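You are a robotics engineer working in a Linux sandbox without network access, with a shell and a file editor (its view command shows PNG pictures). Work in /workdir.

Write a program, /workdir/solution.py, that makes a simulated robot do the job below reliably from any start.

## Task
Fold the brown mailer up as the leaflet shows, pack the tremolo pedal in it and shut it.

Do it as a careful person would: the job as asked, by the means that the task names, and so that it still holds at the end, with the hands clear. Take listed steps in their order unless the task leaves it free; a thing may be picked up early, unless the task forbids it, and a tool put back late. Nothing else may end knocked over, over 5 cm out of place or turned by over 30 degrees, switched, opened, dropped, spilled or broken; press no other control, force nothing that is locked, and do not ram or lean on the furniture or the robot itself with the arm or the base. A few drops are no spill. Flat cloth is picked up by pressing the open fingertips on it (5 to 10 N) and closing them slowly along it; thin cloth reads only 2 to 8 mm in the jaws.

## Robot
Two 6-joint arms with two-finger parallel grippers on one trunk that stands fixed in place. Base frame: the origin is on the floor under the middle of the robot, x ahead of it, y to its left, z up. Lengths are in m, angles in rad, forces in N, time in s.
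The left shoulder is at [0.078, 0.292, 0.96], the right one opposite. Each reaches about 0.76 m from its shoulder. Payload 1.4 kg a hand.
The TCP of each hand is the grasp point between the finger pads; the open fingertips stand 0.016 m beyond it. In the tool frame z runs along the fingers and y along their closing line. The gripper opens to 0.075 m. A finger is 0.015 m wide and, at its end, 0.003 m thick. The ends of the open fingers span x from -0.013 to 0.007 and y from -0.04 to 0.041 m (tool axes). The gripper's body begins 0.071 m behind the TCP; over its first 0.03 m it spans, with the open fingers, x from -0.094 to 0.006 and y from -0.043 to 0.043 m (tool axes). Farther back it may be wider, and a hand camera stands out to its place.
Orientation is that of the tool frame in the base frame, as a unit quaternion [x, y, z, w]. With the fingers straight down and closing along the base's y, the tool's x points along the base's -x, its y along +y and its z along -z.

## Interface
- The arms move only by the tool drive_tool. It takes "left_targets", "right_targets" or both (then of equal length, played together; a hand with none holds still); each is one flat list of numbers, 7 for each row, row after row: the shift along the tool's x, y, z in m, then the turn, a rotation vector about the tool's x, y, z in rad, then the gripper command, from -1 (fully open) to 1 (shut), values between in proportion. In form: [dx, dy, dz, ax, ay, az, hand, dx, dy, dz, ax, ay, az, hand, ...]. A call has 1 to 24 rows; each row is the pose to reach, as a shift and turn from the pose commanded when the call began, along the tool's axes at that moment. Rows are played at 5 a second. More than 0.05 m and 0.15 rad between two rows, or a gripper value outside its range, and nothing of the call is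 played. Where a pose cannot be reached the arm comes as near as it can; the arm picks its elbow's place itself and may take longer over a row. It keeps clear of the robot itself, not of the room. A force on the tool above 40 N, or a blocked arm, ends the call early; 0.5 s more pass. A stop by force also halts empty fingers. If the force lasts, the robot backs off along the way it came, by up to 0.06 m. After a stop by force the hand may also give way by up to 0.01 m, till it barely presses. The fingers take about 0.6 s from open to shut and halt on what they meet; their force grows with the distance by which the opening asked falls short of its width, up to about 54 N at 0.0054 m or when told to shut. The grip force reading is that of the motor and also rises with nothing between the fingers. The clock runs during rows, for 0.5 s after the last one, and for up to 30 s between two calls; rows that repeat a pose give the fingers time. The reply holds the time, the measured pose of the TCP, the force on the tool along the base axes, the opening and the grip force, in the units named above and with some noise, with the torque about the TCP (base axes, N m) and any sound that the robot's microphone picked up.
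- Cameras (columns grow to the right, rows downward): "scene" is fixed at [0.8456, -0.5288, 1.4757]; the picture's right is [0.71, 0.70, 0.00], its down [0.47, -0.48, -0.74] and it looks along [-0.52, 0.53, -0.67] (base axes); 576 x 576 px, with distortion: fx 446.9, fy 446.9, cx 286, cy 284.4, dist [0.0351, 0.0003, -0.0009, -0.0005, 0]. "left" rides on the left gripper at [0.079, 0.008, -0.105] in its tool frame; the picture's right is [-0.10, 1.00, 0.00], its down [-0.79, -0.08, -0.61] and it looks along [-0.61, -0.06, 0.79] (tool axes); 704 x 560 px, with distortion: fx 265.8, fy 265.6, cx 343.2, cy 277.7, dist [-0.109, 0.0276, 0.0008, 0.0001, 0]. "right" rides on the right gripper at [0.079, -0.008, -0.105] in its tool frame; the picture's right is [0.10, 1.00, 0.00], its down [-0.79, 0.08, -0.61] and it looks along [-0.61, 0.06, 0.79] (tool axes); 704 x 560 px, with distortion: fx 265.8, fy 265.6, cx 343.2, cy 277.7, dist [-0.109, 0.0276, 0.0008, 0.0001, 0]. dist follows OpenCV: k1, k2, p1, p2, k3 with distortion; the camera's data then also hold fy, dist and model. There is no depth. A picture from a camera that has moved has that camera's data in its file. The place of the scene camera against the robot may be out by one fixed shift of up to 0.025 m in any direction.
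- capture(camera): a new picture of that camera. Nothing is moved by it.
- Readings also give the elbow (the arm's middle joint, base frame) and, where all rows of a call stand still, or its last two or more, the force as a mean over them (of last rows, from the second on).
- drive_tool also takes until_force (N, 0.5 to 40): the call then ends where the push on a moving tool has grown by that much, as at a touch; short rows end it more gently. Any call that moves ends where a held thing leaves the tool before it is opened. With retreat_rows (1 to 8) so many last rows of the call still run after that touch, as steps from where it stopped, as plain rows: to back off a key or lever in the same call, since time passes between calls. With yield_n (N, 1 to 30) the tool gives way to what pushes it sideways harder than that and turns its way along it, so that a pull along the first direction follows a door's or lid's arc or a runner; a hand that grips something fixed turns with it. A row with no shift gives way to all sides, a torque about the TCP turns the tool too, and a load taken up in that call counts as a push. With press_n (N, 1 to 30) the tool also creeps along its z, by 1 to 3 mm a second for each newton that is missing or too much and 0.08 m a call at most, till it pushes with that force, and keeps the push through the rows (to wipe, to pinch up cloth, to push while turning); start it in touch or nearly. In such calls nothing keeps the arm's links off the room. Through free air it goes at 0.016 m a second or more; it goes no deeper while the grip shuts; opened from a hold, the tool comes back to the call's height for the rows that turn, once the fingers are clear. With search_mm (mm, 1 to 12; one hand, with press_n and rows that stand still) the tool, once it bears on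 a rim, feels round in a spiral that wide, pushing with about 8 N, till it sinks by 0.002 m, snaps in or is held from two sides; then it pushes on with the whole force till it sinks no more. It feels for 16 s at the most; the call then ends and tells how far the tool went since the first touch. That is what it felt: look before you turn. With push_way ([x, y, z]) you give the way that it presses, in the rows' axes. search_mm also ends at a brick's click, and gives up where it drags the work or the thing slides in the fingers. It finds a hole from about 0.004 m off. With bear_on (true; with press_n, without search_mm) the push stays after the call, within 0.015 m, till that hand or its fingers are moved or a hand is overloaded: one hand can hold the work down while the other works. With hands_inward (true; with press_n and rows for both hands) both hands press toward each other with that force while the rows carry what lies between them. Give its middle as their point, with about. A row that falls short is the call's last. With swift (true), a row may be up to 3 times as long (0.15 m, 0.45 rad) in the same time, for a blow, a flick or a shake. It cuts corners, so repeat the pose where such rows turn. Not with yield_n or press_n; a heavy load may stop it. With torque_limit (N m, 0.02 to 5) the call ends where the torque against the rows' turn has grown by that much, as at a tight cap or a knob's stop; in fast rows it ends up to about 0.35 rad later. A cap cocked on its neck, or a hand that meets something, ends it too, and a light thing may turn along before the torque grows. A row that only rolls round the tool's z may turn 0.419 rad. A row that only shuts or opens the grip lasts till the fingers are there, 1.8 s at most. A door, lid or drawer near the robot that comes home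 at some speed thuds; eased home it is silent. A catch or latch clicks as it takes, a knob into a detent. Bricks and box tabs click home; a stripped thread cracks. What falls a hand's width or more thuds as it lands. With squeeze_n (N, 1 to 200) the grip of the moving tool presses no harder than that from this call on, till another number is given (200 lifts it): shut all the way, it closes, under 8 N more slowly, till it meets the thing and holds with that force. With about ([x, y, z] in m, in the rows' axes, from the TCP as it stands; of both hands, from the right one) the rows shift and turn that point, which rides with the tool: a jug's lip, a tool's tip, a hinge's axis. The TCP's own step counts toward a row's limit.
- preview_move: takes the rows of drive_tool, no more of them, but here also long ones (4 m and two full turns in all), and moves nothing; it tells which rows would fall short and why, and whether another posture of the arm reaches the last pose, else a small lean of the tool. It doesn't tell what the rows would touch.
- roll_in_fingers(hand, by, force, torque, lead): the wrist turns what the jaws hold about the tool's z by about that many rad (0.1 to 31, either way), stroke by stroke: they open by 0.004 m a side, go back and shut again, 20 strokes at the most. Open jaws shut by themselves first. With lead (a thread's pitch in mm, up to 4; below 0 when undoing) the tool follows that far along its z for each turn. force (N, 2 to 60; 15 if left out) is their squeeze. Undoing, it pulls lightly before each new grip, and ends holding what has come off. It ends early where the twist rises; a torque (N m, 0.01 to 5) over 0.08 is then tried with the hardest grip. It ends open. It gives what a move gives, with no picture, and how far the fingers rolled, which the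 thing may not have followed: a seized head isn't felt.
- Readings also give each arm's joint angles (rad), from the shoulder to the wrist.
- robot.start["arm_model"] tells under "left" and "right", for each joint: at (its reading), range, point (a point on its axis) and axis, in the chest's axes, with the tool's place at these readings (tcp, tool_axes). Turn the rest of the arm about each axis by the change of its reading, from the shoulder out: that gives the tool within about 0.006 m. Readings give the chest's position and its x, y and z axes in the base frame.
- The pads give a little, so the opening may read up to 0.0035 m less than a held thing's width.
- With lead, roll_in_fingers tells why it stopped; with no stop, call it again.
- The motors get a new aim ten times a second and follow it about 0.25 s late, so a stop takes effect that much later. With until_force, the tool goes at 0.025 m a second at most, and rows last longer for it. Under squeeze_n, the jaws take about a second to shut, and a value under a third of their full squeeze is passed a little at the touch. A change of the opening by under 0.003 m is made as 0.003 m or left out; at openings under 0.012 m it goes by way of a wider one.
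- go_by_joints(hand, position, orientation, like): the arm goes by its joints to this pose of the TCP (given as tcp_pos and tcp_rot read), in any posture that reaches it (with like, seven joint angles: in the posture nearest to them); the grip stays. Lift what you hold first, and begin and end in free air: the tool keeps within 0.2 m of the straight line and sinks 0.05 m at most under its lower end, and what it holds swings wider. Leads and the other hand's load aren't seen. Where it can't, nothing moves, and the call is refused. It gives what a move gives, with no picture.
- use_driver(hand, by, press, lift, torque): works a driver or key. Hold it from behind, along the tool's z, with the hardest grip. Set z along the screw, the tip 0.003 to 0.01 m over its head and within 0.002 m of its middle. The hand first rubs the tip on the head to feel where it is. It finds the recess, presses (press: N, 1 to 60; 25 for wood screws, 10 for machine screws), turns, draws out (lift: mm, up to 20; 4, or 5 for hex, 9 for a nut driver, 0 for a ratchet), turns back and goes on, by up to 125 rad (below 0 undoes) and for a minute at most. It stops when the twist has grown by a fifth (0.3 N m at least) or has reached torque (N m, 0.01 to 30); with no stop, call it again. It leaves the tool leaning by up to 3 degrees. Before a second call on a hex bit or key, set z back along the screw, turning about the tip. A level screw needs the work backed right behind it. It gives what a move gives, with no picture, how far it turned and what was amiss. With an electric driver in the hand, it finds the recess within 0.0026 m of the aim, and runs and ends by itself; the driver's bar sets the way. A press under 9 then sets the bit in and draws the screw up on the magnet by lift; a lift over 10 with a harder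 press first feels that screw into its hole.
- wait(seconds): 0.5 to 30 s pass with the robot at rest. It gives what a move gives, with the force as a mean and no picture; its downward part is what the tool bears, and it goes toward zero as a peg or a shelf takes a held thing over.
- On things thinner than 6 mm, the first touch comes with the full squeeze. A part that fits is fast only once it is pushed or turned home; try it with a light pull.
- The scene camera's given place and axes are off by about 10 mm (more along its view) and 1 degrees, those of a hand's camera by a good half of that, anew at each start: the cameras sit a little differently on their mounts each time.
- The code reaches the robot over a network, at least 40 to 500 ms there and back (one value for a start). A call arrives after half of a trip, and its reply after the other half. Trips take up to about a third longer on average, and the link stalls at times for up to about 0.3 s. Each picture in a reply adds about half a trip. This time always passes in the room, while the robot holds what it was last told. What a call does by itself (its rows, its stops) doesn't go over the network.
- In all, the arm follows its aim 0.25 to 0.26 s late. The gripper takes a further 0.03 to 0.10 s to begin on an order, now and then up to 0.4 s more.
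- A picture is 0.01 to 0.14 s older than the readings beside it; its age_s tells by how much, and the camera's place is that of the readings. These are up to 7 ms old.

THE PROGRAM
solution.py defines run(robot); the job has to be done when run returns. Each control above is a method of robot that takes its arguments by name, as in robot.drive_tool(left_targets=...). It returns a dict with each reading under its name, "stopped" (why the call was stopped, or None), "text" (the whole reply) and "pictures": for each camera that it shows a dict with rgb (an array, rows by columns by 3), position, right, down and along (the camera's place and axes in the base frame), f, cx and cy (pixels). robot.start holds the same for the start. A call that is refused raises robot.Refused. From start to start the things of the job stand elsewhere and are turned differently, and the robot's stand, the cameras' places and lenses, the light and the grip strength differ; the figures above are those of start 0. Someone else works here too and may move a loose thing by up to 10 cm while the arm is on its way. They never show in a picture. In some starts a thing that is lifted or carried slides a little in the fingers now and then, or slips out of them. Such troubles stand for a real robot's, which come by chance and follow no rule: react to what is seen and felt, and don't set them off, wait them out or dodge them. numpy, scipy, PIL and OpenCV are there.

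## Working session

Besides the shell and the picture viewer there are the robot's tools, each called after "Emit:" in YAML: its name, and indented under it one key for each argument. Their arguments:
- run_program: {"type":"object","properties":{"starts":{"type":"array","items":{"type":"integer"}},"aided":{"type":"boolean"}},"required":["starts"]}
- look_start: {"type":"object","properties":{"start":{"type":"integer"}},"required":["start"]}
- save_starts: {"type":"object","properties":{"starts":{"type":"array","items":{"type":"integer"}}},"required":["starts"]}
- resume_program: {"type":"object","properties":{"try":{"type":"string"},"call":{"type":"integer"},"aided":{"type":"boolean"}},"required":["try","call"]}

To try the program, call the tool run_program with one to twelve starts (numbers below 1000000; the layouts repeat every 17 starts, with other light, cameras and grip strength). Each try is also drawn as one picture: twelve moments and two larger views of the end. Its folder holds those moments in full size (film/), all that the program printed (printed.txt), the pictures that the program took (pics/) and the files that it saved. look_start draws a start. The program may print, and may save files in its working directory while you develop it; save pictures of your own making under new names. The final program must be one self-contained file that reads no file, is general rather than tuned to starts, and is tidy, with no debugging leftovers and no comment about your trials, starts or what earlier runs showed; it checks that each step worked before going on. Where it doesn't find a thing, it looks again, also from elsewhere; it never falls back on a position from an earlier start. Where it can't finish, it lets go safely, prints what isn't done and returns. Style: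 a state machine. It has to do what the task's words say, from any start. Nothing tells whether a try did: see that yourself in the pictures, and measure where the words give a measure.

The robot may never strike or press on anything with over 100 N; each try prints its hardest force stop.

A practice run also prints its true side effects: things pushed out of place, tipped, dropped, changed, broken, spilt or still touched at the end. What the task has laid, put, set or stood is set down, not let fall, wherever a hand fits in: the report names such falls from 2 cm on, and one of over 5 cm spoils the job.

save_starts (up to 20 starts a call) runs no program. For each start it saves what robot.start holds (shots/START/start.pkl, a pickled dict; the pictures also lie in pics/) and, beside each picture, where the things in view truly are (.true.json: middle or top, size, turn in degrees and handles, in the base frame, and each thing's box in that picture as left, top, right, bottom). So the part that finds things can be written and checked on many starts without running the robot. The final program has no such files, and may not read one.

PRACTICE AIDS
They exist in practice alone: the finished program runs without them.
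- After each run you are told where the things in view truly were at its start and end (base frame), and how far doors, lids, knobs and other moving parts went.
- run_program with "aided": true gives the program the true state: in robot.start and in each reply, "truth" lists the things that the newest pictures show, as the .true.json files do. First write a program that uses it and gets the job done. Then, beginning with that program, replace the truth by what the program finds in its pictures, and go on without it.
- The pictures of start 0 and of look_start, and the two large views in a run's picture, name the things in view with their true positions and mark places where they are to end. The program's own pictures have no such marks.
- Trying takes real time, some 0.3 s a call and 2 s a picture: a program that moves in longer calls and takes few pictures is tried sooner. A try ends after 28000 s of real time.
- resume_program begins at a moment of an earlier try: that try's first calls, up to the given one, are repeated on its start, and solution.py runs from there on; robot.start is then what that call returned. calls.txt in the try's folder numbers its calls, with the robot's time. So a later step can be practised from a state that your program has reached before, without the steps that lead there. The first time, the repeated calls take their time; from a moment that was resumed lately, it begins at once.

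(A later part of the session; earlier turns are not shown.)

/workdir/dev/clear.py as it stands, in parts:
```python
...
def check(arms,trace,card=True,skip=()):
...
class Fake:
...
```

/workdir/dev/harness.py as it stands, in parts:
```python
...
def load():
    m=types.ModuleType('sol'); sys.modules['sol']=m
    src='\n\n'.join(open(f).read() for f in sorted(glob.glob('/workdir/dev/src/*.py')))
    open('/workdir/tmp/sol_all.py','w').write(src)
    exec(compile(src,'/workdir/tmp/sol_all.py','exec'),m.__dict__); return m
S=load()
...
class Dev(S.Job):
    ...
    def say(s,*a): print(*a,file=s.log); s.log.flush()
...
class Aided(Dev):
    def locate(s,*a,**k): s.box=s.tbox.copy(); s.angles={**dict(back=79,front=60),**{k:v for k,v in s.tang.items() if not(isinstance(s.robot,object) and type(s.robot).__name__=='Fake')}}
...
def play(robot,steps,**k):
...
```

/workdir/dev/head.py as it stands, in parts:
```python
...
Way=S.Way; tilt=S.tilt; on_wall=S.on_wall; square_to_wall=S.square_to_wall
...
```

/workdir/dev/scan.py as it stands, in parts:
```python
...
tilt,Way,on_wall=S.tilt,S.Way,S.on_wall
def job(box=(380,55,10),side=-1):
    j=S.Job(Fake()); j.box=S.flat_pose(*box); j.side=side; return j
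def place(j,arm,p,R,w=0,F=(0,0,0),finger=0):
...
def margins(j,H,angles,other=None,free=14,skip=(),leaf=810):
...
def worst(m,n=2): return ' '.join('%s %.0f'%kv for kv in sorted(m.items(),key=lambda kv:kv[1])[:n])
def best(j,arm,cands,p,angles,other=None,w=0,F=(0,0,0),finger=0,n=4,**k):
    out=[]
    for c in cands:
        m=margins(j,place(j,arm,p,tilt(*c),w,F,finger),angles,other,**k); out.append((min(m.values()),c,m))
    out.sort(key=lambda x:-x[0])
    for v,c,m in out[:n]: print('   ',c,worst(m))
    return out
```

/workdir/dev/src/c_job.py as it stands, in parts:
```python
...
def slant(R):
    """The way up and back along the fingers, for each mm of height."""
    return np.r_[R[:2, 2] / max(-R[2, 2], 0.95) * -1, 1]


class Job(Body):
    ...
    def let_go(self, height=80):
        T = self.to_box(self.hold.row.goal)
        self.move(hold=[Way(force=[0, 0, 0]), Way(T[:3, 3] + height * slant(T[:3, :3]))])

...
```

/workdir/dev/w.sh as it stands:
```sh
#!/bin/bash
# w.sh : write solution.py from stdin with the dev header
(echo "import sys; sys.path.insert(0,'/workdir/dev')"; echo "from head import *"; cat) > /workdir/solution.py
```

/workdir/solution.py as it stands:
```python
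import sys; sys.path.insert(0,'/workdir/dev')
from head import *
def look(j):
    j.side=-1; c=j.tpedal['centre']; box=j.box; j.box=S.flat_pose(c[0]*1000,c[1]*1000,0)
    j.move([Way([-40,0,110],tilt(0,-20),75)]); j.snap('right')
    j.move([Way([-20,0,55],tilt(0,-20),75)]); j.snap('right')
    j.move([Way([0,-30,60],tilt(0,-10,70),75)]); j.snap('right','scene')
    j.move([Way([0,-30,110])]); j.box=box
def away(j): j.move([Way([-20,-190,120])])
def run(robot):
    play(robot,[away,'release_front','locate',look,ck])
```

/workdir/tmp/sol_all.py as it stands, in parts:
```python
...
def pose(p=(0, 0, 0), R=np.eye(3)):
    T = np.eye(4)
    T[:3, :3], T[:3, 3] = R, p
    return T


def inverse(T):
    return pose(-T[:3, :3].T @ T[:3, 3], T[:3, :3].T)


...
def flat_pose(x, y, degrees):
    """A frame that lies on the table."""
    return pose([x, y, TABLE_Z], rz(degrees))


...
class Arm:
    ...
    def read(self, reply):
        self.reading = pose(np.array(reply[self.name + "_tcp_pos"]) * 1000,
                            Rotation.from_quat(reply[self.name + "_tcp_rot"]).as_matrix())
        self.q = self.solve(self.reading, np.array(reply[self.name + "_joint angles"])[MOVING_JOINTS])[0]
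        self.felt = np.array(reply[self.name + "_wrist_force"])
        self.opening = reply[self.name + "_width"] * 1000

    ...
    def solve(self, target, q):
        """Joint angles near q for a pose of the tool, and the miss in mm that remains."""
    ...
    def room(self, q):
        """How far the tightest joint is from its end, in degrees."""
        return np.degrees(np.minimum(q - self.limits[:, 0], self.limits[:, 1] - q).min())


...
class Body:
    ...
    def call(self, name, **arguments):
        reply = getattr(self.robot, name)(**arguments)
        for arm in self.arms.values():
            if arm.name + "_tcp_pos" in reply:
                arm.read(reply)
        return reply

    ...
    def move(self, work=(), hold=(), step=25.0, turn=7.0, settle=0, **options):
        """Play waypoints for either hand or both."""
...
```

```bash
cd /workdir; cat dev/clear.py dev/scan.py dev/geo.py; cat runs/072_start15/log.txt; ls start0 start0/pics
```

```text
"clearances along a trace: clear.py [run dir] ; or a fake run of solution.py with no argument"
import sys,os; sys.path.insert(0,'/workdir/dev')
from harness import *
import geo,cv2
from scipy.spatial import ConvexHull,cKDTree
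from scipy.spatial.transform import Rotation
def surface(V,d=7):
    H=ConvexHull(V); out=[V]
    for t in H.simplices:
        a,b,c=V[t]; n=int(max(np.linalg.norm(b-a),np.linalg.norm(c-a),np.linalg.norm(c-b))/d)+1
        i,j=np.triu_indices(n+1); out.append(a+np.outer(i/n,b-a)+np.outer((n-j)/n,c-a))
    P=np.vstack(out); _,k=np.unique(np.round(P/(d*.6)),axis=0,return_index=True); return np.vstack([V,P[k]])
HC={}
def cloud(arm,tip,w,q):
    q,miss=arm.solve(tip@S.inverse(S.TIP),q); T,P,A=arm.chain(q); wi=int(round(w/2))*2
    if wi not in HC: HC[wi]={n:surface(v,3.5 if n[0]=='f' else 7) for n,v in geo.hand(wi).items()}
    C={n:S.apply(T,v) for n,v in HC[wi].items()}
    c6=S.apply(T,[-44,0,0]); c5=P[4]+A[4]*((c6-P[4])@A[4]); c4=P[3]+A[3]*((c5-P[3])@A[3]); c3=P[2]+A[2]*((c4-P[2])@A[2])
    for n,a,b,r in (('m6',c6-T[:3,2]*150,c6-T[:3,2]*195,32),('m5',c5-A[4]*20*A[0][2],c5-A[4]*88*A[0][2],30),('m4',c4-A[3]*40,c4+A[3]*40,33),('fore',c4,c3,33)):
        C[n]=np.vstack([geo.cyl(a+(b-a)*t,a+(b-a)*(t+.1),r,16) for t in np.linspace(0,.9,5)]+[[a,b]])
    return C,q,miss
SDF={}
for k,p in S.PANELS.items():
    im=np.ones((900,900),np.uint8); cv2.fillPoly(im,[np.round(p.outline[:,::-1]+400).astype(np.int32)],0); SDF[k]=cv2.distanceTransform(im,cv2.DIST_L2,5)
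def bodydist(V):
    e=np.stack([V[:,0]-150,V[:,2]-850,np.abs(V[:,1])-422],1); c=np.stack([np.hypot(V[:,0]-60,np.abs(V[:,1])-300)-78,V[:,2]-859],1)
    return min((np.linalg.norm(np.maximum(x,0),axis=1)+np.minimum(x.max(1),0)).min() for x in (e,c))-5
def check(arms,trace,card=True,skip=()):
    arms={a.name:a for a in arms.values()}; state=None; cmd={}
    for t in trace:
        if state is None: state={n:(v[2],v[1],v[0]) for n,v in t['now'].items()}
        n=max(len(v) for v in t['rows'].values()); worst={}
        def note(k,v,lim):
            if v<lim and v<worst.get(k,1e9): worst[k]=v
        for i in sorted(set(list(range(0,n,2))+[n-1])):
            C={}
            for h in arms:
                if h in t['rows']:
                    r=t['rows'][h][min(i,len(t['rows'][h])-1)]; state[h]=(r[2],r[1],state[h][2]); cmd[h]=r[0]
                C[h],q,miss=cloud(arms[h],*state[h]); state[h]=(*state[h][:2],q)
                if h not in t['rows']: continue
                m=np.degrees(np.minimum(q-arms[h].limits[:,0],arms[h].limits[:,1]-q)); note('%s j%d'%(h[0],m.argmin()+1),m.min(),8); note(h[0]+' miss',-miss,-1)
                note(h[0]+' elbow',np.degrees(3.05-q[2]),12)
                for p,V in C[h].items():
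                    if not(p[0]=='f' and p[-1]=='0'): note('%s.%s table'%(h[0],p),V[:,2].min()-740,8)
                    note('%s.%s leaflet'%(h[0],p),((790+0.8*(V[:,2]-740)-V[:,0]-V[:,1])/1.62).min(),0)
                    if p!='fore': note('%s.%s body'%(h[0],p),bodydist(V),12)
            names={h:np.concatenate([[p]*len(V) for p,V in C[h].items()]) for h in C}; A={h:np.vstack(list(C[h].values())) for h in C}
            d,k=cKDTree(A['left']).query(A['right'],distance_upper_bound=30); j=d.argmin()
            if d[j]<30: note('L.%s R.%s'%(names['left'][k[j]],names['right'][j]),d[j],12)
            K={h:cloud(arms[h],cmd[h]@S.TIP,state[h][1],state[h][2])[0] for h in arms if h in cmd}
            if len(K)==2:
                N={h:np.concatenate([[p]*len(V) for p,V in K[h].items()]) for h in K}; B={h:np.vstack(list(K[h].values())) for h in K}
                d,k=cKDTree(B['left']).query(B['right'],distance_upper_bound=30); j=d.argmin()
                if d[j]<30: note('cmd L.%s R.%s'%(N['left'][k[j]],N['right'][j]),d[j],15)
            for h in t['rows']:
                for p,V in K[h].items():
                    if p!='fore': note('cmd %s.%s body'%(h[0],p),bodydist(V),8)
                q,miss=arms[h].solve(cmd[h],state[h][2]); m=np.degrees(np.minimum(q-arms[h].limits[:,0],arms[h].limits[:,1]-q)); note('cmd %s j%d'%(h[0],m.argmin()+1),m.min(),4)
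            if card and i==n-1:
                PP=S.panel_poses(t['a1'])
                for h in arms:
                    for k,T in PP.items():
                        V=S.apply(S.inverse(t['box']@T),A[h]); ij=np.clip(np.round(V[:,:2]+400).astype(int),0,899)
                        d=np.hypot(SDF[k][ij[:,0],ij[:,1]],np.maximum(np.abs(V[:,2]-1.35)-1.35,0)); j=d.argmin()
                        if not(k=='base' and names[h][j][0]=='f'): note('%s.%s~%s'%(h[0],names[h][j],SH.get(k,k)),d[j],3)
        if worst: print(t['call'],t['tag'][:10],'; '.join('%s %.0f'%kv for kv in worst.items()))
class Fake:
    def __init__(s,i=15):
        s.start=pickle.load(open(f'/workdir/runs/004_start{i}/log.pkl','rb'))[0] if i in(6,8,15) else pickle.load(open(f'/workdir/shots/{i}/start.pkl','rb'))
        s.r=dict(s.start,text='',stopped=None); s.arms={n:S.Arm(s.start,k) for k,n in S.NAME.items()}
    def put(s,n,T):
        a=s.arms[n]; a.reading=T; a.q=a.solve(T,a.q)[0]
        s.r[n+'_tcp_pos']=T[:3,3]/1000; s.r[n+'_tcp_rot']=Rotation.from_matrix(T[:3,:3]).as_quat(); s.r[n+'_joint angles']=np.insert(a.q,2,0)
    def drive_tool(s,squeeze_n=None,**k):
        for n,a in s.arms.items():
            if n+'_targets' in k:
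                R=np.reshape(k[n+'_targets'],(-1,7)); T0=a.reading; P=np.eye(4)
                for r in R:
                    D=S.pose(r[:3]*1000,S.rotation(r[3:6])); E=S.inverse(P)@D; P=D; s.put(n,T0@D)
                    if np.linalg.norm(E[:3,3])>49 or np.linalg.norm(S.rotation_vector(E[:3,:3]))>0.149: print('LONG ROW',n)
                s.r[n+'_width']=(1-R[-1,6])*0.0375
        s.r['time']+=len(R)*.2+.8; return dict(s.r)
    def wait(s,seconds): s.r['time']+=seconds; return dict(s.r)
    def capture(s,camera): return dict(s.r)
if __name__=='__main__':
    if len(sys.argv)>1:
        d=sys.argv[1] if sys.argv[1]!='last' else max(glob.glob('/workdir/runs/*/'),key=os.path.getmtime)
        check(*pickle.load(open(d+'/trace.pkl','rb')))
    else:
        os.chdir('/workdir/tmp'); ns={}; exec(open('/workdir/solution.py').read(),ns); ns['run'](Fake())
        check(*pickle.load(open('trace.pkl','rb')),card=False)
"margins of candidate hand poses: design aid"
from clear import *
import itertools
tilt,Way,on_wall=S.tilt,S.Way,S.on_wall
def job(box=(380,55,10),side=-1):
    j=S.Job(Fake()); j.box=S.flat_pose(*box); j.side=side; return j
def place(j,arm,p,R,w=0,F=(0,0,0),finger=0):
    goal=j.to_world(S.pose(np.array(p,float)-R@[0,finger*w/2,0],R))
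    q=arm.q
    T0=arm.tip(); 
    for t in (.34,.67):
        d=S.rotation_vector(T0[:3,:3].T@goal[:3,:3]); q=arm.solve(S.pose(T0[:3,3]+t*(goal[:3,3]-T0[:3,3]),T0[:3,:3]@S.rotation(t*d)),q)[0]
    C,q,miss=cloud(arm,goal,w,q); H=dict(arm=arm,C=C,q=q,miss=miss,p=S.apply(j.to_world(S.pose(p)),[0,0,0]),K=C,qc=q)
    if np.any(F):
        qc,_=arm.joints_for(goal,q,j.box[:3,:3]@(np.array(F)*[1,-j.side,1])); H['K'],H['qc'],_=cloud(arm,arm.chain(qc)[0]@S.TIP,w,qc)
    H['A']=np.vstack(list(C.values())); H['B']=np.vstack(list(H['K'].values())); H['n']=np.concatenate([[p]*len(V) for p,V in C.items()])
    return H
def margins(j,H,angles,other=None,free=14,skip=(),leaf=810):
    m={}; a=H['arm']
    for q in (H['q'],H['qc']):
        r=np.degrees(np.minimum(q-a.limits[:,0],a.limits[:,1]-q)); k='j%d'%(r.argmin()+1); m[k]=min(m.get(k,99),(r.min()-3)*1.5)
    m['elbow']=(np.degrees(3.05-H['q'][2])-5)*1.5
    if H['miss']>1: m['miss']=-H['miss']
    far=np.linalg.norm(H['A']-H['p'],axis=1)>free; V=H['A'][far]; n=H['n'][far]
    big=~np.isin(n,('f10','f-10'))
    m['table']=V[big,2].min()-743; m['leaflet']=((leaf+0.8*(V[:,2]-740)-V[:,0]-V[:,1])/1.62).min()
    m['body']=min(bodydist(H[k][H['n']!='fore']) for k in 'AB')
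    if other is not None:
        if 'tA' not in other: other['tA']=cKDTree(other['A']); other['tB']=cKDTree(other['B'])
        m['hands']=min(other['tA'].query(H['A'],distance_upper_bound=40)[0].min(),40)-5; m['cmdhands']=min(other['tB'].query(H['B'],distance_upper_bound=40)[0].min(),40)-5
    near=np.linalg.norm(V-j.box[:3,3],axis=1)<260; V=V[near]; n=n[near]; big=big[near]
    for ang in angles if isinstance(angles,list) else [angles]:
      for k,T in S.panel_poses(ang).items():
        if k in skip: continue
        W=S.apply(S.inverse(j.box@T),V); ij=np.clip(np.round(W[:,:2]+400).astype(int),0,899)
        d=np.hypot(SDF[k][ij[:,0],ij[:,1]],np.maximum(np.abs(W[:,2]-1.35)-1.35,0))*np.where(big,1,4); i=d.argmin(); key=n[i]+'~'+SH.get(k,k); m[key]=min(m.get(key,99),d[i]-2)
    return m
def worst(m,n=2): return ' '.join('%s %.0f'%kv for kv in sorted(m.items(),key=lambda kv:kv[1])[:n])
def best(j,arm,cands,p,angles,other=None,w=0,F=(0,0,0),finger=0,n=4,**k):
    out=[]
    for c in cands:
        m=margins(j,place(j,arm,p,tilt(*c),w,F,finger),angles,other,**k); out.append((min(m.values()),c,m))
    out.sort(key=lambda x:-x[0])
    for v,c,m in out[:n]: print('   ',c,worst(m))
    return out
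"offline collision model (mm)"
from util import *
from lib0 import Kin,inv,pose,joints,read_pose
from scipy.spatial import ConvexHull
def th(z): return np.interp(-z,[-16,0,10,30,55],[2.5,5,7,14,23])
def cyl(a,b,r,n=10):
    a,b=np.array(a,float),np.array(b,float); d=(b-a)/np.linalg.norm(b-a); e=np.cross(d,[.3,.5,.8]); e/=np.linalg.norm(e); f=np.cross(d,e)
    t=np.arange(n)*2*np.pi/n; c=r*(np.cos(t)[:,None]*e+np.sin(t)[:,None]*f); return np.vstack([a+c,b+c])
def hand(w):
    "convex pieces in the tool frame"
    P={}
    for s in (1,-1):
        for k,poly in enumerate(([(6.5,16),(-5,16),(-20,0),(-40,-20),(10,-20)],[(-40,-20),(10,-20),(15,-55),(-90,-55),(-90,-46),(-60,-36)])):
            P['f%d%d'%(s,k)]=np.array([(x,s*(w/2+t*th(z)),z) for x,z in poly for t in (0,1)])
    y=max(43,w/2+25); P['plate']=np.array([(x,b*y,z) for x in (-94,6) for b in (1,-1) for z in (-55,-85)])
    P['cyl']=cyl((-44,0,-85),(-44,0,-150),30); P['stalk']=cyl((-15,0,-135),(80,0,-118),9); P['cam']=cyl((79,0,-105),(95,0,-126),20)
    return P
def arm(k,q,w):
    T,Pj,A=k.fk(q,True); Pj=Pj*1000
    P={n:v@T[:3,:3].T+T[:3,3]*1000 for n,v in hand(w).items()}
    z=T[:3,2]; c6=T[:3,3]*1000+T[:3,:3]@[-44,0,0]
    c5=Pj[4]+A[4]*((c6-Pj[4])@A[4]); c4=Pj[3]+A[3]*((c5-Pj[3])@A[3]); d=(c5-c4)/np.linalg.norm(c5-c4)
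    P['m6']=cyl(c6-z*150,c5-z*5,32); P['m5']=cyl(c5-A[4]*20,c5-A[4]*88,30)
    P['m4']=cyl(c4-A[3]*40,c4+A[3]*40,32); c3=Pj[2]+A[2]*((c4-Pj[2])@A[2]); P['fore']=cyl(c4,c3,33)
    return P,(c3,c4,c5,c6)
if __name__=='__main__':
    ims=[]
    for i,h in ((15,'right'),(1,'left'),(2,'right')):
        s,_=load_start(i); k=Kin(s['arm_model'][h]); q=joints(s,h); P,C=arm(k,q,75); p=s['pictures']['scene']
        T,Pj,A=k.fk(q,True)
        if i==15: print(np.round((Pj-T[:3,3])@T[:3,:3]*1000),np.round(A@T[:3,:3],2),k.rng,np.round((np.array(C)-T[:3,3]*1000)@T[:3,:3]))
        im=cv2.resize((255*(p['rgb']/255.)**0.6).astype(np.uint8),None,fx=1.2,fy=1.2)
        for n,v in P.items():
            x=proj(p,cam_T(p),v/1000)*1.2; cv2.polylines(im,[cv2.convexHull(x.astype(np.int32))],True,(255,0,0))
        ims.append(im)
    Image.fromarray(np.hstack(ims)).save('../tmp/a.png')
150 away: L[-21,-190,118] F[1,0,0] w26 L0
151 release_fr: R[-47,34,35] F[0,0,0] w30 
152 let_go: R[-48,75,94] F[1,0,-2] w30 
153 release_fr: R[-29,162,109] F[0,-1,-1] w30 
== release_front call 154 t=404 lfe89 lo90 F90 rfe89 lt86 ri95 rt84 ro90 li93 lbe89 B90 rbe89 lw-4
== locate call 155 t=405 lfe89 lo90 F90 rfe89 lt86 ri95 rt84 ro90 li93 lbe89 B90 rbe89 lw-4
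156 look: R[-40,-2,111] F[-4,0,-1] w75 box[-190,173,0,0,0] 
158 look: R[-22,-1,56] F[0,-1,0] w75 box[-190,173,0,0,0] 
160 look: R[-11,-33,58] F[4,1,0] w75 box[-190,173,0,0,0] 
163 look: R[-17,-36,103] F[-2,-1,-1] w75 box[-190,173,0,0,0] 
== ck call 164 t=416 lfe89 lo90 F90 rfe89 lt86 ri95 rt84 ro90 li93 lbe89 B90 rbe89 lw-4
start0:
pics

start0/pics:
000_left.json
000_left.png
000_right.json
000_right.png
000_scene.json
000_scene.png
```

View /workdir/start0/pics/000_scene.png

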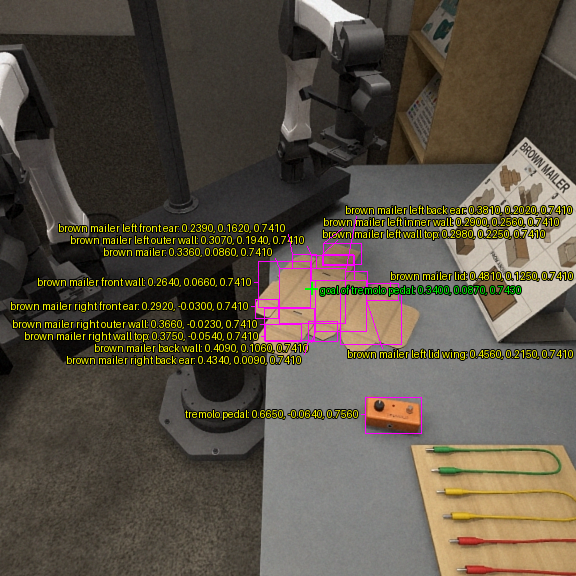

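```bash
cd /workdir/dev; cat > /tmp/s2.py <<'E'
import sys; sys.path.insert(0,'/workdir/dev')
from scan import *
j=job(); a=j.arms[-1]
print(np.round(np.degrees(a.limits)).tolist())
for i in range(17):
    t=[t for t in json.load(open(glob.glob(f'/workdir/shots/{i}/pics/*scene.true.json')[0]))]
    if isinstance(t[0],str): t=json.load(open(glob.glob(f'/workdir/shots/{i}/pics/*scene.true.json')[0]))['things']
    p=[x for x in t if x['name']=='tremolo pedal'][0]; c=np.array(p['centre'])*1000; yaw=p['yaw']
    rad=np.degrees(np.arctan2(c[1]+300,c[0]-60)); o=[]
    for back in (0,-8,8,-15,15,-22,22,-30,30):
      for f in (0,180):
        for out in (0,15,-15,30,-30,45,-45):
            P=S.flat_pose(c[0],c[1],yaw-90+f); G=P@S.pose([0,0,20],tilt(out,back,90))
            q0=np.array([np.radians(rad),*a.q[1:5],0]); q,miss=a.solve(G@S.inverse(S.TIP),q0)
            if miss<1 and a.room(q)>4 and q[2]<3.05-.15: o.append((f,out,back,round(a.room(q))))
      if o: break
    print(i,c[:2].round(),'yaw',yaw,'r %.0f rad %.0f'%(np.hypot(c[0]-60,c[1]+300),rad),o)
print(p)
E
python3 /tmp/s2.py
```

```text
[[-148.0, 173.0], [-88.0, 118.0], [2.0, 175.0], [-88.0, 88.0], [2.0, 178.0], [-118.0, 118.0]]
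0 [665. -64.] yaw 35.0 r 649 rad 21 [(0, 45, 0, 49)]
1 [612. -65.] yaw 121.0 r 600 rad 23 [(0, 0, -15, 24), (0, -15, -15, 25), (0, -30, -15, 25), (0, -45, -15, 17)]
2 [ 457. -130.] yaw 81.0 r 432 rad 23 [(0, 0, 0, 37), (0, 15, 0, 51), (0, -15, 0, 19), (0, 30, 0, 57), (0, 45, 0, 46), (180, -15, 0, 6), (180, -30, 0, 10), (180, -45, 0, 13)]
3 [524. -54.] yaw -23.0 r 525 rad 28 [(0, 15, 0, 31), (0, 30, 0, 53), (0, 45, 0, 50)]
4 [ 608. -187.] yaw 25.0 r 560 rad 12 [(0, 30, 0, 61), (0, 45, 0, 69)]
5 [ 455. -170.] yaw 24.0 r 416 rad 18 [(0, 0, 0, 36), (0, 15, 0, 62), (0, -15, 0, 4), (0, 30, 0, 55), (0, 45, 0, 39)]
6 [ 464. -172.] yaw 69.0 r 424 rad 18 [(0, 0, 0, 37), (0, 15, 0, 54), (0, -15, 0, 18), (0, 30, 0, 63), (0, 45, 0, 49), (180, -45, 0, 4)]
7 [574. -60.] yaw -6.0 r 567 rad 25 [(0, 30, 0, 56), (0, 45, 0, 63)]
8 [ 610. -123.] yaw 150.0 r 578 rad 18 [(180, 30, 0, 39), (180, 45, 0, 52)]
9 [581. -36.] yaw -118.0 r 584 rad 27 [(180, 30, 0, 46), (180, 45, 0, 60)]
10 [530. -48.] yaw 173.0 r 533 rad 28 [(180, 15, 0, 33), (180, 30, 0, 61), (180, 45, 0, 60)]
11 [581. -78.] yaw -48.0 r 566 rad 23 [(0, 45, 0, 24), (180, -30, 0, 19)]
12 [ 565. -128.] yaw 162.0 r 533 rad 19 [(180, 15, 0, 32), (180, 30, 0, 60), (180, 45, 0, 59)]
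13 [589. -44.] yaw -123.0 r 588 rad 26 [(180, 30, 0, 46), (180, 45, 0, 61)]
14 [ 632. -157.] yaw 57.0 r 590 rad 14 [(0, 30, 0, 33), (0, 45, 0, 55)]
15 [ 605. -161.] yaw 73.0 r 562 rad 14 [(0, 30, 0, 34), (0, 45, 0, 47), (180, -15, 0, 5), (180, -30, 0, 7), (180, -45, 0, 7)]
16 [587. -72.] yaw -152.0 r 574 rad 23 [(180, 30, 0, 58), (180, 45, 0, 67)]
{'name': 'tremolo pedal', 'centre': [0.587, -0.072, 0.756], 'size': [0.094, 0.044, 0.033], 'yaw': -152.0, 'tilt': 0, 'foot_top_z': [0.74, 0.773], 'box': [304, 407, 379, 460]}
```

```bash
cd /workdir/dev; cat > /tmp/s3.py <<'E'
import sys; sys.path.insert(0,'/workdir/dev')
from scan import *
A={'front':90,'back':90}
for s in (1,-1): A.update({('front ear',s):89,('back ear',s):89,('outer',s):90,('top',s):86,('inner',s):94})
def wingp(w,r=36,z=108,off=4):
    a=np.radians(w); return [46.4-r*np.sin(a)+off*np.cos(a),-72.2-r*np.cos(a)-off*np.sin(a),z]
for side in (-1,1):
    j=job((412,12,0),side); H=place(j,j.hold,[-46.4,34,42],tilt(-45,0,-90),0,(0,0,-22))
    print('side',side,'holder',worst(margins(j,H,[A,{**A,('wing',-side):92}],skip=('front',)),4))
    for w in (0,90,140,172):
        print(' wing',w); best(j,j.work,[(o,0,y,t) for o in (45,60,72) for y in (0,45,90,135) for t in (10,-10,-30,-50)],wingp(w),{**A,('wing',side):w},H,n=4,leaf=790)
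E
python3 /tmp/s3.py
```

```text
side -1 holder plate~lw -1 f11~li 5 f11~lt 5 f11~lfe 9
 wing 0
    (72, 0, 135, -50) f-10~rw 2 j4 27
    (72, 0, 45, 10) f10~rw 1 j5 20
    (45, 0, 0, 10) f10~rw -2 hands 35
    (45, 0, 0, -10) f10~rw -2 hands 35
 wing 90
    (72, 0, 0, -10) f11~rw 30 j5 31
    (72, 0, 45, -30) f11~rw 27 hands 35
    (60, 0, 0, -10) f11~rw 27 f11~L 34
    (72, 0, 45, -10) f10~rw 26 j5 33
 wing 140
    (72, 0, 135, -30) f-11~rw 28 f-11~L 30
    (60, 0, 0, -50) f11~rw 27 f11~L 27
    (72, 0, 45, -50) f10~rw 22 f11~L 27
    (72, 0, 135, -50) hands 21 f-10~rw 22
 wing 172
    (72, 0, 135, -50) hands 12 f-11~rw 22
    (60, 0, 135, -50) hands 11 f-11~rw 19
    (72, 0, 90, -50) f-10~rw 11 f-11~T 15
    (72, 0, 135, -30) f-11~rw 11 f-11~L 11
side 1 holder plate~rw -1 f-11~ri 5 f-11~rt 5 f11~rfe 9
 wing 0
    (72, 0, 135, -50) f10~lw 2 j4 26
    (72, 0, 45, 10) f-10~lw 1 leaflet 7
    (45, 0, 0, 10) f10~lw -2 j4 32
    (45, 0, 0, -10) f10~lw -2 hands 35
 wing 90
    (72, 0, 0, -10) j5 27 f-11~lw 30
    (72, 0, 45, -30) f-11~lw 27 hands 35
    (60, 0, 0, -10) f-11~lw 27 f-11~L 34
    (72, 0, 45, -10) f-10~lw 26 j5 29
 wing 140
    (72, 0, 135, -30) f11~lw 28 f11~L 30
    (60, 0, 0, -50) f-11~lw 27 f-11~L 27
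    (72, 0, 45, -50) f-10~lw 22 f-11~L 27
    (72, 0, 135, -50) hands 21 f10~lw 22
 wing 172
    (72, 0, 135, -50) hands 12 f11~lw 22
    (60, 0, 135, -50) hands 11 f11~lw 19
    (72, 0, 90, -50) f10~lw 11 f11~T 15
    (72, 0, 135, -30) f11~lw 11 f11~L 11
```

```bash
cd /workdir/dev; cat > /tmp/s4.py <<'E'
import sys; sys.path.insert(0,'/workdir/dev')
from scan import *
import scan
A={'front':90,'back':90}
for s in (1,-1): A.update({('front ear',s):89,('back ear',s):89,('outer',s):90,('top',s):86,('inner',s):94,('wing',s):92})
def pl(j,arm,p,R,w=0,F=(0,0,0)): return place(j,arm,p,R,w,F)
for side in (-1,1):
    j=job((412,12,0),side); H=place(j,j.hold,[-46.4,34,42],tilt(-45,0,-90),0,(0,0,-22))
    print('side',side)
    for spin in (0,25,45,60):
      for v in (-20,-45):
        o=[]
        for T in (0,45,75,100,115):
            a=np.radians(T); p=[46.4-25*np.sin(a),v,149+25*np.cos(a)]
            m=margins(j,place(j,j.work,p,S.ry(-T)@tilt(spin,0,90),3),{**A,'tuck':T},H,skip=('tuck',),leaf=790); o.append('T%d %s'%(T,worst(m,1)))
        print(' roll',spin,v,' | '.join(o))
    for spin in (0,20,35):
        o=[]
        for Lid,al in ((0,-10),(0,0),(30,30),(55,55),(65,65),(65,30),(90,20)):
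            a=np.radians(Lid); p=[46.4-60*np.sin(a),-10,59.5+60*np.cos(a)]
            m=margins(j,place(j,j.work,p,S.ry(-al)@tilt(spin,0,90),6,(0,0,-8)),{**A,'tuck':175,'lid':Lid},None,skip=('tuck','lid'),leaf=790); o.append('L%d/%d %s'%(Lid,al,worst(m,1)))
        print(' shut',spin,' | '.join(o))
j=job((412,12,0),-1)
for out in (0,15,30,45): print('pedal',out,worst(margins(j,place(j,j.work,[-5,0,22],tilt(out,0,90),52),{**A,('wing',1):0,('wing',-1):0},None,leaf=790),4))
E
python3 /tmp/s4.py
```

```text
side -1
 roll 0 -20 T0 j4 -30 | T45 hands -4 | T75 hands -5 | T100 j4 -36 | T115 j4 -69
 roll 0 -45 T0 j4 -26 | T45 hands 1 | T75 hands -5 | T100 j4 -42 | T115 j4 -74
 roll 25 -20 T0 j4 27 | T45 hands 24 | T75 hands -5 | T100 j4 -44 | T115 j4 -69
 roll 25 -45 T0 j4 30 | T45 hands 35 | T75 hands 1 | T100 j4 -50 | T115 j4 -75
 roll 45 -20 T0 hands 35 | T45 hands 34 | T75 hands 12 | T100 j4 -48 | T115 j4 -69
 roll 45 -45 T0 hands 35 | T45 hands 35 | T75 j4 10 | T100 j4 -54 | T115 j4 -75
 roll 60 -20 T0 f-11~L 33 | T45 f-11~L 32 | T75 j4 6 | T100 j4 -44 | T115 j4 -62
 roll 60 -45 T0 f11~L 35 | T45 f11~rw 32 | T75 j4 3 | T100 j4 -49 | T115 j4 -67
 shut 0 L0/-10 miss -46 | L0/0 miss -20 | L30/30 f-11~lw 28 | L55/55 f-11~lw 28 | L65/65 f11~F 27 | L65/30 f11~lw 32 | L90/20 f11~F 29
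 shut 20 L0/-10 j4 -3 | L0/0 j4 34 | L30/30 f11~rw 37 | L55/55 f11~rw 37 | L65/65 f11~F 25 | L65/30 f11~rw 39 | L90/20 f11~F 24
 shut 35 L0/-10 f11~rw 23 | L0/0 f11~rw 24 | L30/30 f11~rw 24 | L55/55 f11~rw 24 | L65/65 j4 21 | L65/30 f11~rw 26 | L90/20 f11~F 20
side 1
 roll 0 -20 T0 j4 -29 | T45 hands -4 | T75 hands -5 | T100 j4 -41 | T115 j4 -74
 roll 0 -45 T0 j4 -23 | T45 hands 1 | T75 hands -5 | T100 j4 -47 | T115 j4 -79
 roll 25 -20 T0 j4 30 | T45 hands 24 | T75 hands -4 | T100 j4 -50 | T115 j4 -75
 roll 25 -45 T0 j4 31 | T45 hands 35 | T75 hands 1 | T100 j4 -57 | T115 j4 -81
 roll 45 -20 T0 hands 35 | T45 hands 34 | T75 j4 10 | T100 j4 -54 | T115 j4 -74
 roll 45 -45 T0 hands 35 | T45 hands 35 | T75 j4 7 | T100 j4 -60 | T115 j4 -80
 roll 60 -20 T0 f-11~L 33 | T45 f11~L 32 | T75 j4 4 | T100 j4 -49 | T115 j4 -67
 roll 60 -45 T0 f-11~L 35 | T45 f-11~lw 32 | T75 j4 2 | T100 j4 -54 | T115 j4 -73
 shut 0 L0/-10 miss -34 | L0/0 j4 -15 | L30/30 f11~rw 28 | L55/55 f11~rw 28 | L65/65 f-11~F 27 | L65/30 f-11~rw 32 | L90/20 f-11~F 29
 shut 20 L0/-10 j4 8 | L0/0 f-11~lw 37 | L30/30 f-11~lw 37 | L55/55 f-11~lw 37 | L65/65 f-11~F 25 | L65/30 f-11~lw 39 | L90/20 f-11~F 24
 shut 35 L0/-10 f-11~lw 23 | L0/0 f-11~lw 24 | L30/30 f-11~lw 24 | L55/55 f-11~lw 24 | L65/65 j4 15 | L65/30 f-11~lw 26 | L90/20 f-11~F 20
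pedal 0 plate~L -2 m5~T -2 plate~lw -2 f11~F 1
pedal 15 plate~L -2 m5~T -2 plate~lw -2 f11~F -0
pedal 30 f11~F -2 plate~L -2 plate~T -2 f-11~B 6
pedal 45 f11~F -2 plate~L -2 plate~T -2 plate~rw -2
```

```bash
cd /workdir; cat >> dev/src/c_job.py <<'E'

    def take_pedal(self, pedal, R):
        box, self.box, self.side = self.box, pedal, RIGHT
        p = np.array([0, 0, 19])
        self.move([Way(p + 70 * slant(R), R, 70)])
        self.move([Way(p)], step=12)
        self.move([Way(width=0), Way(), Way(), Way(p + [0, 0, 20], force=[0, 0, 1.5])], step=10)
        self.box = box

    def pack(self, R):
        self.move([Way([-5, -170, 45], R), Way([-5, -150, 105]), Way([-8, 0, 105])], step=15)
        self.move([Way([-6, 0, 60]), Way([-6, 0, 20], force=[0, 0, -1])], step=8, settle=1)
        self.move([Way(width=51, force=[0, 0, 0]), Way(), Way(), Way(np.array([-6, 0, 20]) + 70 * slant(R))], step=10)
        self.move([Way([-20, -190, 120])])

    def hold_front2(self):
        R, p = tilt(-45, 0, -90), np.array([-WALL_U, 34, 42])
        self.move(hold=[Way(p + 65 * slant(R), R, 26), Way(p)], step=12)
        self.move(hold=[Way(width=0), Way(), Way(), Way(force=[0, 0, -18])])

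    def release_front2(self):
        self.move(hold=[Way(force=[0, 0, 0]), Way(width=20), Way()])
        self.let_go(60)
        self.move(hold=[Way([-30, 160, 110])])

    def fold_wing(self):
        def behind(angle, R=None, push=2.5, radius=36):
            a = np.radians(angle)
            normal = np.array([np.cos(a), -np.sin(a), 0])
            return Way([WALL_U - radius * np.sin(a), -WING_V - radius * np.cos(a), 108] + 4 * normal, R, None, -push * normal)

        self.move([Way([20, -175, 125], tilt(62, 0, 90, -5), 0), Way([68, -150, 115]), behind(-30, push=0)])
        self.move([behind(0, push=0), behind(30), behind(60), behind(90, tilt(64, 0, 100, -20)), behind(120),
                   behind(150, tilt(68, 0, 115, -40)), behind(175, push=3.5), behind(190, push=4)], step=8)
        self.call("wait", seconds=8)
        self.move([behind(150, push=1), behind(120, push=0), behind(90, push=0), behind(70, push=0), Way([-10, -170, 120], tilt(50, 0, 90, -10))])

    def bend_tuck(self):
        def pinch(angle, width=None, radius=28, v=-40, back=0):
            a = np.radians(angle)
            return Way([WALL_U + back - radius * np.sin(a), v, LID_END - WALL_U + CARD / 2 + radius * np.cos(a)],
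                       ry(-angle) @ tilt(42, 0, 90), width)

        self.move([Way([30, -120, 225], tilt(42, 0, 90), 40), pinch(0, radius=70, v=-75), pinch(0)], step=15)
        self.move([pinch(0, 0), Way(), Way(), pinch(25), pinch(50, back=5), pinch(72, back=18)], step=8)
        self.move([pinch(45), pinch(45, 30), pinch(42, radius=72, v=-60)], step=10)

    def flatten_tuck(self):
        def on_tuck(angle, width, push=4.5, along=0.0, radius=39):
            a = np.radians(angle)
            out, normal = np.array([-np.sin(a), 0, np.cos(a)]), np.array([np.cos(a), 0, np.sin(a)])
            return Way([WALL_U, -12, LID_END - WALL_U + CARD / 2] + radius * out + 2.5 * normal, tilt(30, 0, 90), width,
                       -push * normal - along * out, finger=1)

        self.move([Way([25, -40, 215], tilt(30, 0, 90), 50, finger=1), on_tuck(20, 50, 0)], step=15)
        self.move([on_tuck(40, 50, 0), on_tuck(50, 50, 2, 4), on_tuck(65, 50, 4, 4), on_tuck(80, 50, 4.5, 3), on_tuck(100, 48, 4.5, 1),
                   on_tuck(125, 40), on_tuck(150, 26), on_tuck(170, 12, 2)], step=8)
        self.move([Way([WALL_U - 2, -12, 112], width=0, force=[0, 0, 0]), Way(), Way()])
        self.call("wait", seconds=8)

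    def shut_lid(self):
        def on_lid(angle, lean, width=None, force=None, finger=0, radius=53):
            a = np.radians(angle)
            out, normal = np.array([-np.sin(a), 0, np.cos(a)]), np.array([np.cos(a), 0, np.sin(a)])
            return Way([WALL_U, -12, HEIGHT + CARD / 2] + radius * out + (2 if finger else -2) * normal, ry(-lean) @ tilt(26, 0, 90), width,
                       force and -force[0] * normal - force[1] * out, finger)

        self.move([on_lid(0, 0, force=[0, 10])] + [on_lid(angle, angle, force=[2, push]) for angle, push in ((15, 10), (30, 8), (45, 5), (62, 2))], step=8)
        self.move([on_lid(62, 55, 20, [4, 2], -1), on_lid(64, 40, 45, [4, 1], -1), on_lid(66, 30, 70, [4, 1], -1), on_lid(80, 25, 70, [4, 0], -1),
                   on_lid(90, 20, 70, [8, 0], -1), on_lid(90, 20, 70, [16, 0], -1)], step=8)
        self.move([on_lid(90, 20, 70, [0, 0], -1), Way([-20, -40, 130])])
E
dev/w.sh <<'E'
def pedal(j):
    t=j.tpedal; c=t['centre']; R=tilt(32,0,90)
    j.take_pedal(S.flat_pose(c[0]*1000,c[1]*1000,t['yaw']-90),R); j.say(j.tpedal); j.pack(R); j.say(j.tpedal)
def run(robot):
    play(robot,['locate',mid,pedal,pic,ck,'locate',left,'hold_front2',fine,'fold_wing',mid,'release_front2','locate',right,'hold_front2',fine,'fold_wing',pic,ck,'bend_tuck',pic,'flatten_tuck',pic,mid,'release_front2',fine,'shut_lid',pic])
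E
cat > /tmp/f1.py <<'E'
import sys; sys.path.insert(0,'/workdir/dev')
from clear import *
os.chdir('/workdir/tmp')
def at(j): j.tbox=S.flat_pose(412,12,0); j.tpedal=dict(centre=[.539,-.212],yaw=75); j.locate()
src=open('/workdir/solution.py').read().replace("play(robot,[","play(robot,[at,'ready',"); ns=dict(at=at); exec(src,ns); ns['run'](Fake())
check(*pickle.load(open('trace.pkl','rb')),card=False)
E
python3 /tmp/f1.py
```

```text
31 fold_wing l elbow 10
32 fold_wing l j3 8; l elbow 8
33 fold_wing l j3 7; l elbow 7
34 fold_wing l elbow 9
```

Emit:
resume_program:
  try: "072_start15"
  call: 164
  aided: true

```text
start 15: the program ran to its end; ended at 591 s after 110 calls; force stops 0; side effects: pedal box flap is still touched; picture: runs/073_start15/film.png
truly, at the start (base frame, m): brown mailer middle [0.38, 0.055, 0.741], turned -80.0 degrees; tremolo pedal middle [0.605, -0.161, 0.756], turned 73.0 degrees; brown mailer inside top [0.384, 0.055, 0.743], turned -80.0 degrees; brown mailer left front ear middle [0.29, 0.141, 0.741], turned to -0.0 degrees (shut 90.0, open 0.0); brown mailer left outer wall middle [0.361, 0.166, 0.741], turned to -0.0 degrees (shut 90.0, open 0.0); brown mailer front wall middle [0.306, 0.042, 0.741], turned to 0.0 degrees (shut 90.0, open 0.0); brown mailer right front ear middle [0.324, -0.056, 0.741], turned to -0.0 degrees (shut 90.0, open 0.0); brown mailer left wall top middle [0.355, 0.198, 0.741], turned to -0.0 degrees (shut 90.0, open 0.0); brown mailer right inner wall middle [0.41, -0.119, 0.741], turned to -0.0 degrees (shut 90.0, open 0.0); brown mailer right wall top middle [0.404, -0.088, 0.741], turned to -0.0 degrees (shut 90.0, open 0.0); brown mailer right outer wall middle [0.399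, -0.056, 0.741], turned to -0.0 degrees (shut 90.0, open 0.0); brown mailer left inner wall middle [0.35, 0.229, 0.741], turned to -0.0 degrees (shut 90.0, open 0.0); brown mailer left back ear middle [0.436, 0.166, 0.741], turned to 0.0 degrees (shut 90.0, open 0.0); brown mailer back wall middle [0.454, 0.068, 0.741], turned to -0.0 degrees (shut 90.0, open 0.0); brown mailer right back ear middle [0.469, -0.031, 0.741], turned to 0.0 degrees (shut 90.0, open 0.0); brown mailer left lid wing middle [0.511, 0.172, 0.741], turned to 0.0 degrees (shut 90.0, open 0.0)
truly, at the end (base frame, m): brown mailer middle [0.404, 0.007, 0.741], turned -96.0 degrees; brown mailer tuck flap middle [0.353, 0.012, 0.861], turned to -3.4 degrees (shut 90.0, open 0.0); brown mailer lid middle [0.411, 0.006, 0.823], turned to 57.0 degrees (shut 90.0, open 0.0); brown mailer right lid wing middle [0.394, -0.06, 0.806], turned to 102.3 degrees (shut 90.0, open 0.0); brown mailer right wall top middle [0.396, -0.073, 0.8], turned to 83.8 degrees (shut 90.0, open 0.0); brown mailer left wall top middle [0.412, 0.086, 0.8], turned to 85.3 degrees (shut 90.0, open 0.0); brown mailer right inner wall middle [0.397, -0.069, 0.772], turned to 95.4 degrees (shut 90.0, open 0.0); brown mailer right outer wall middle [0.396, -0.076, 0.771], turned to 89.5 degrees (shut 90.0, open 0.0); brown mailer left lid wing middle [0.408, 0.074, 0.806], turned to 102.5 degrees (shut 90.0, open 0.0); brown mailer right front ear middle [0.37, -0.07, 0.769], turned to 89.4 degrees (shut 90.0, open 0.0); brown mailer front wall middle [0.358, 0.011, 0.77], turned to 89.6 degrees (shut 90.0, open 0.0); brown mailer left front ear middle [0.386, 0.089, 0.769], turned to 89.4 degrees (shut 90.0, open 0.0); brown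 mailer left outer wall middle [0.413, 0.09, 0.771], turned to 89.5 degrees (shut 90.0, open 0.0); brown mailer left inner wall middle [0.412, 0.083, 0.772], turned to 93.9 degrees (shut 90.0, open 0.0); brown mailer back wall middle [0.45, 0.002, 0.771], turned to 91.2 degrees (shut 90.0, open 0.0); mailer leaflet middle [0.678, 0.336, 0.873], turned -55.0 degrees
truly, parts that move: brown mailer left front ear turns from 90 (shut) to 0 (open) degrees: -0 at the start, -0 to 89.4 on the way, 89.4 at the end; brown mailer left outer wall turns from 90 (shut) to 0 (open) degrees: -0 at the start, -0 to 89.5 on the way, 89.5 at the end; brown mailer front wall turns from 90 (shut) to 0 (open) degrees: 0 at the start, 0 to 91.3 on the way, 89.6 at the end; brown mailer right front ear turns from 90 (shut) to 0 (open) degrees: -0 at the start, -0 to 89.4 on the way, 89.4 at the end; brown mailer left wall top turns from 90 (shut) to 0 (open) degrees: -0 at the start, -0 to 86.1 on the way, 85.3 at the end; brown mailer right inner wall turns from 90 (shut) to 0 (open) degrees: -0 at the start, -0 to 95.4 on the way, 95.4 at the end; brown mailer right wall top turns from 90 (shut) to 0 (open) degrees: -0 at the start, -0 to 84.1 on the way, 83.8 at the end; brown mailer right outer wall turns from 90 (shut) to 0 (open) degrees: -0 at the start, -0 to 89.6 on the way, 89.5 at the end
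```

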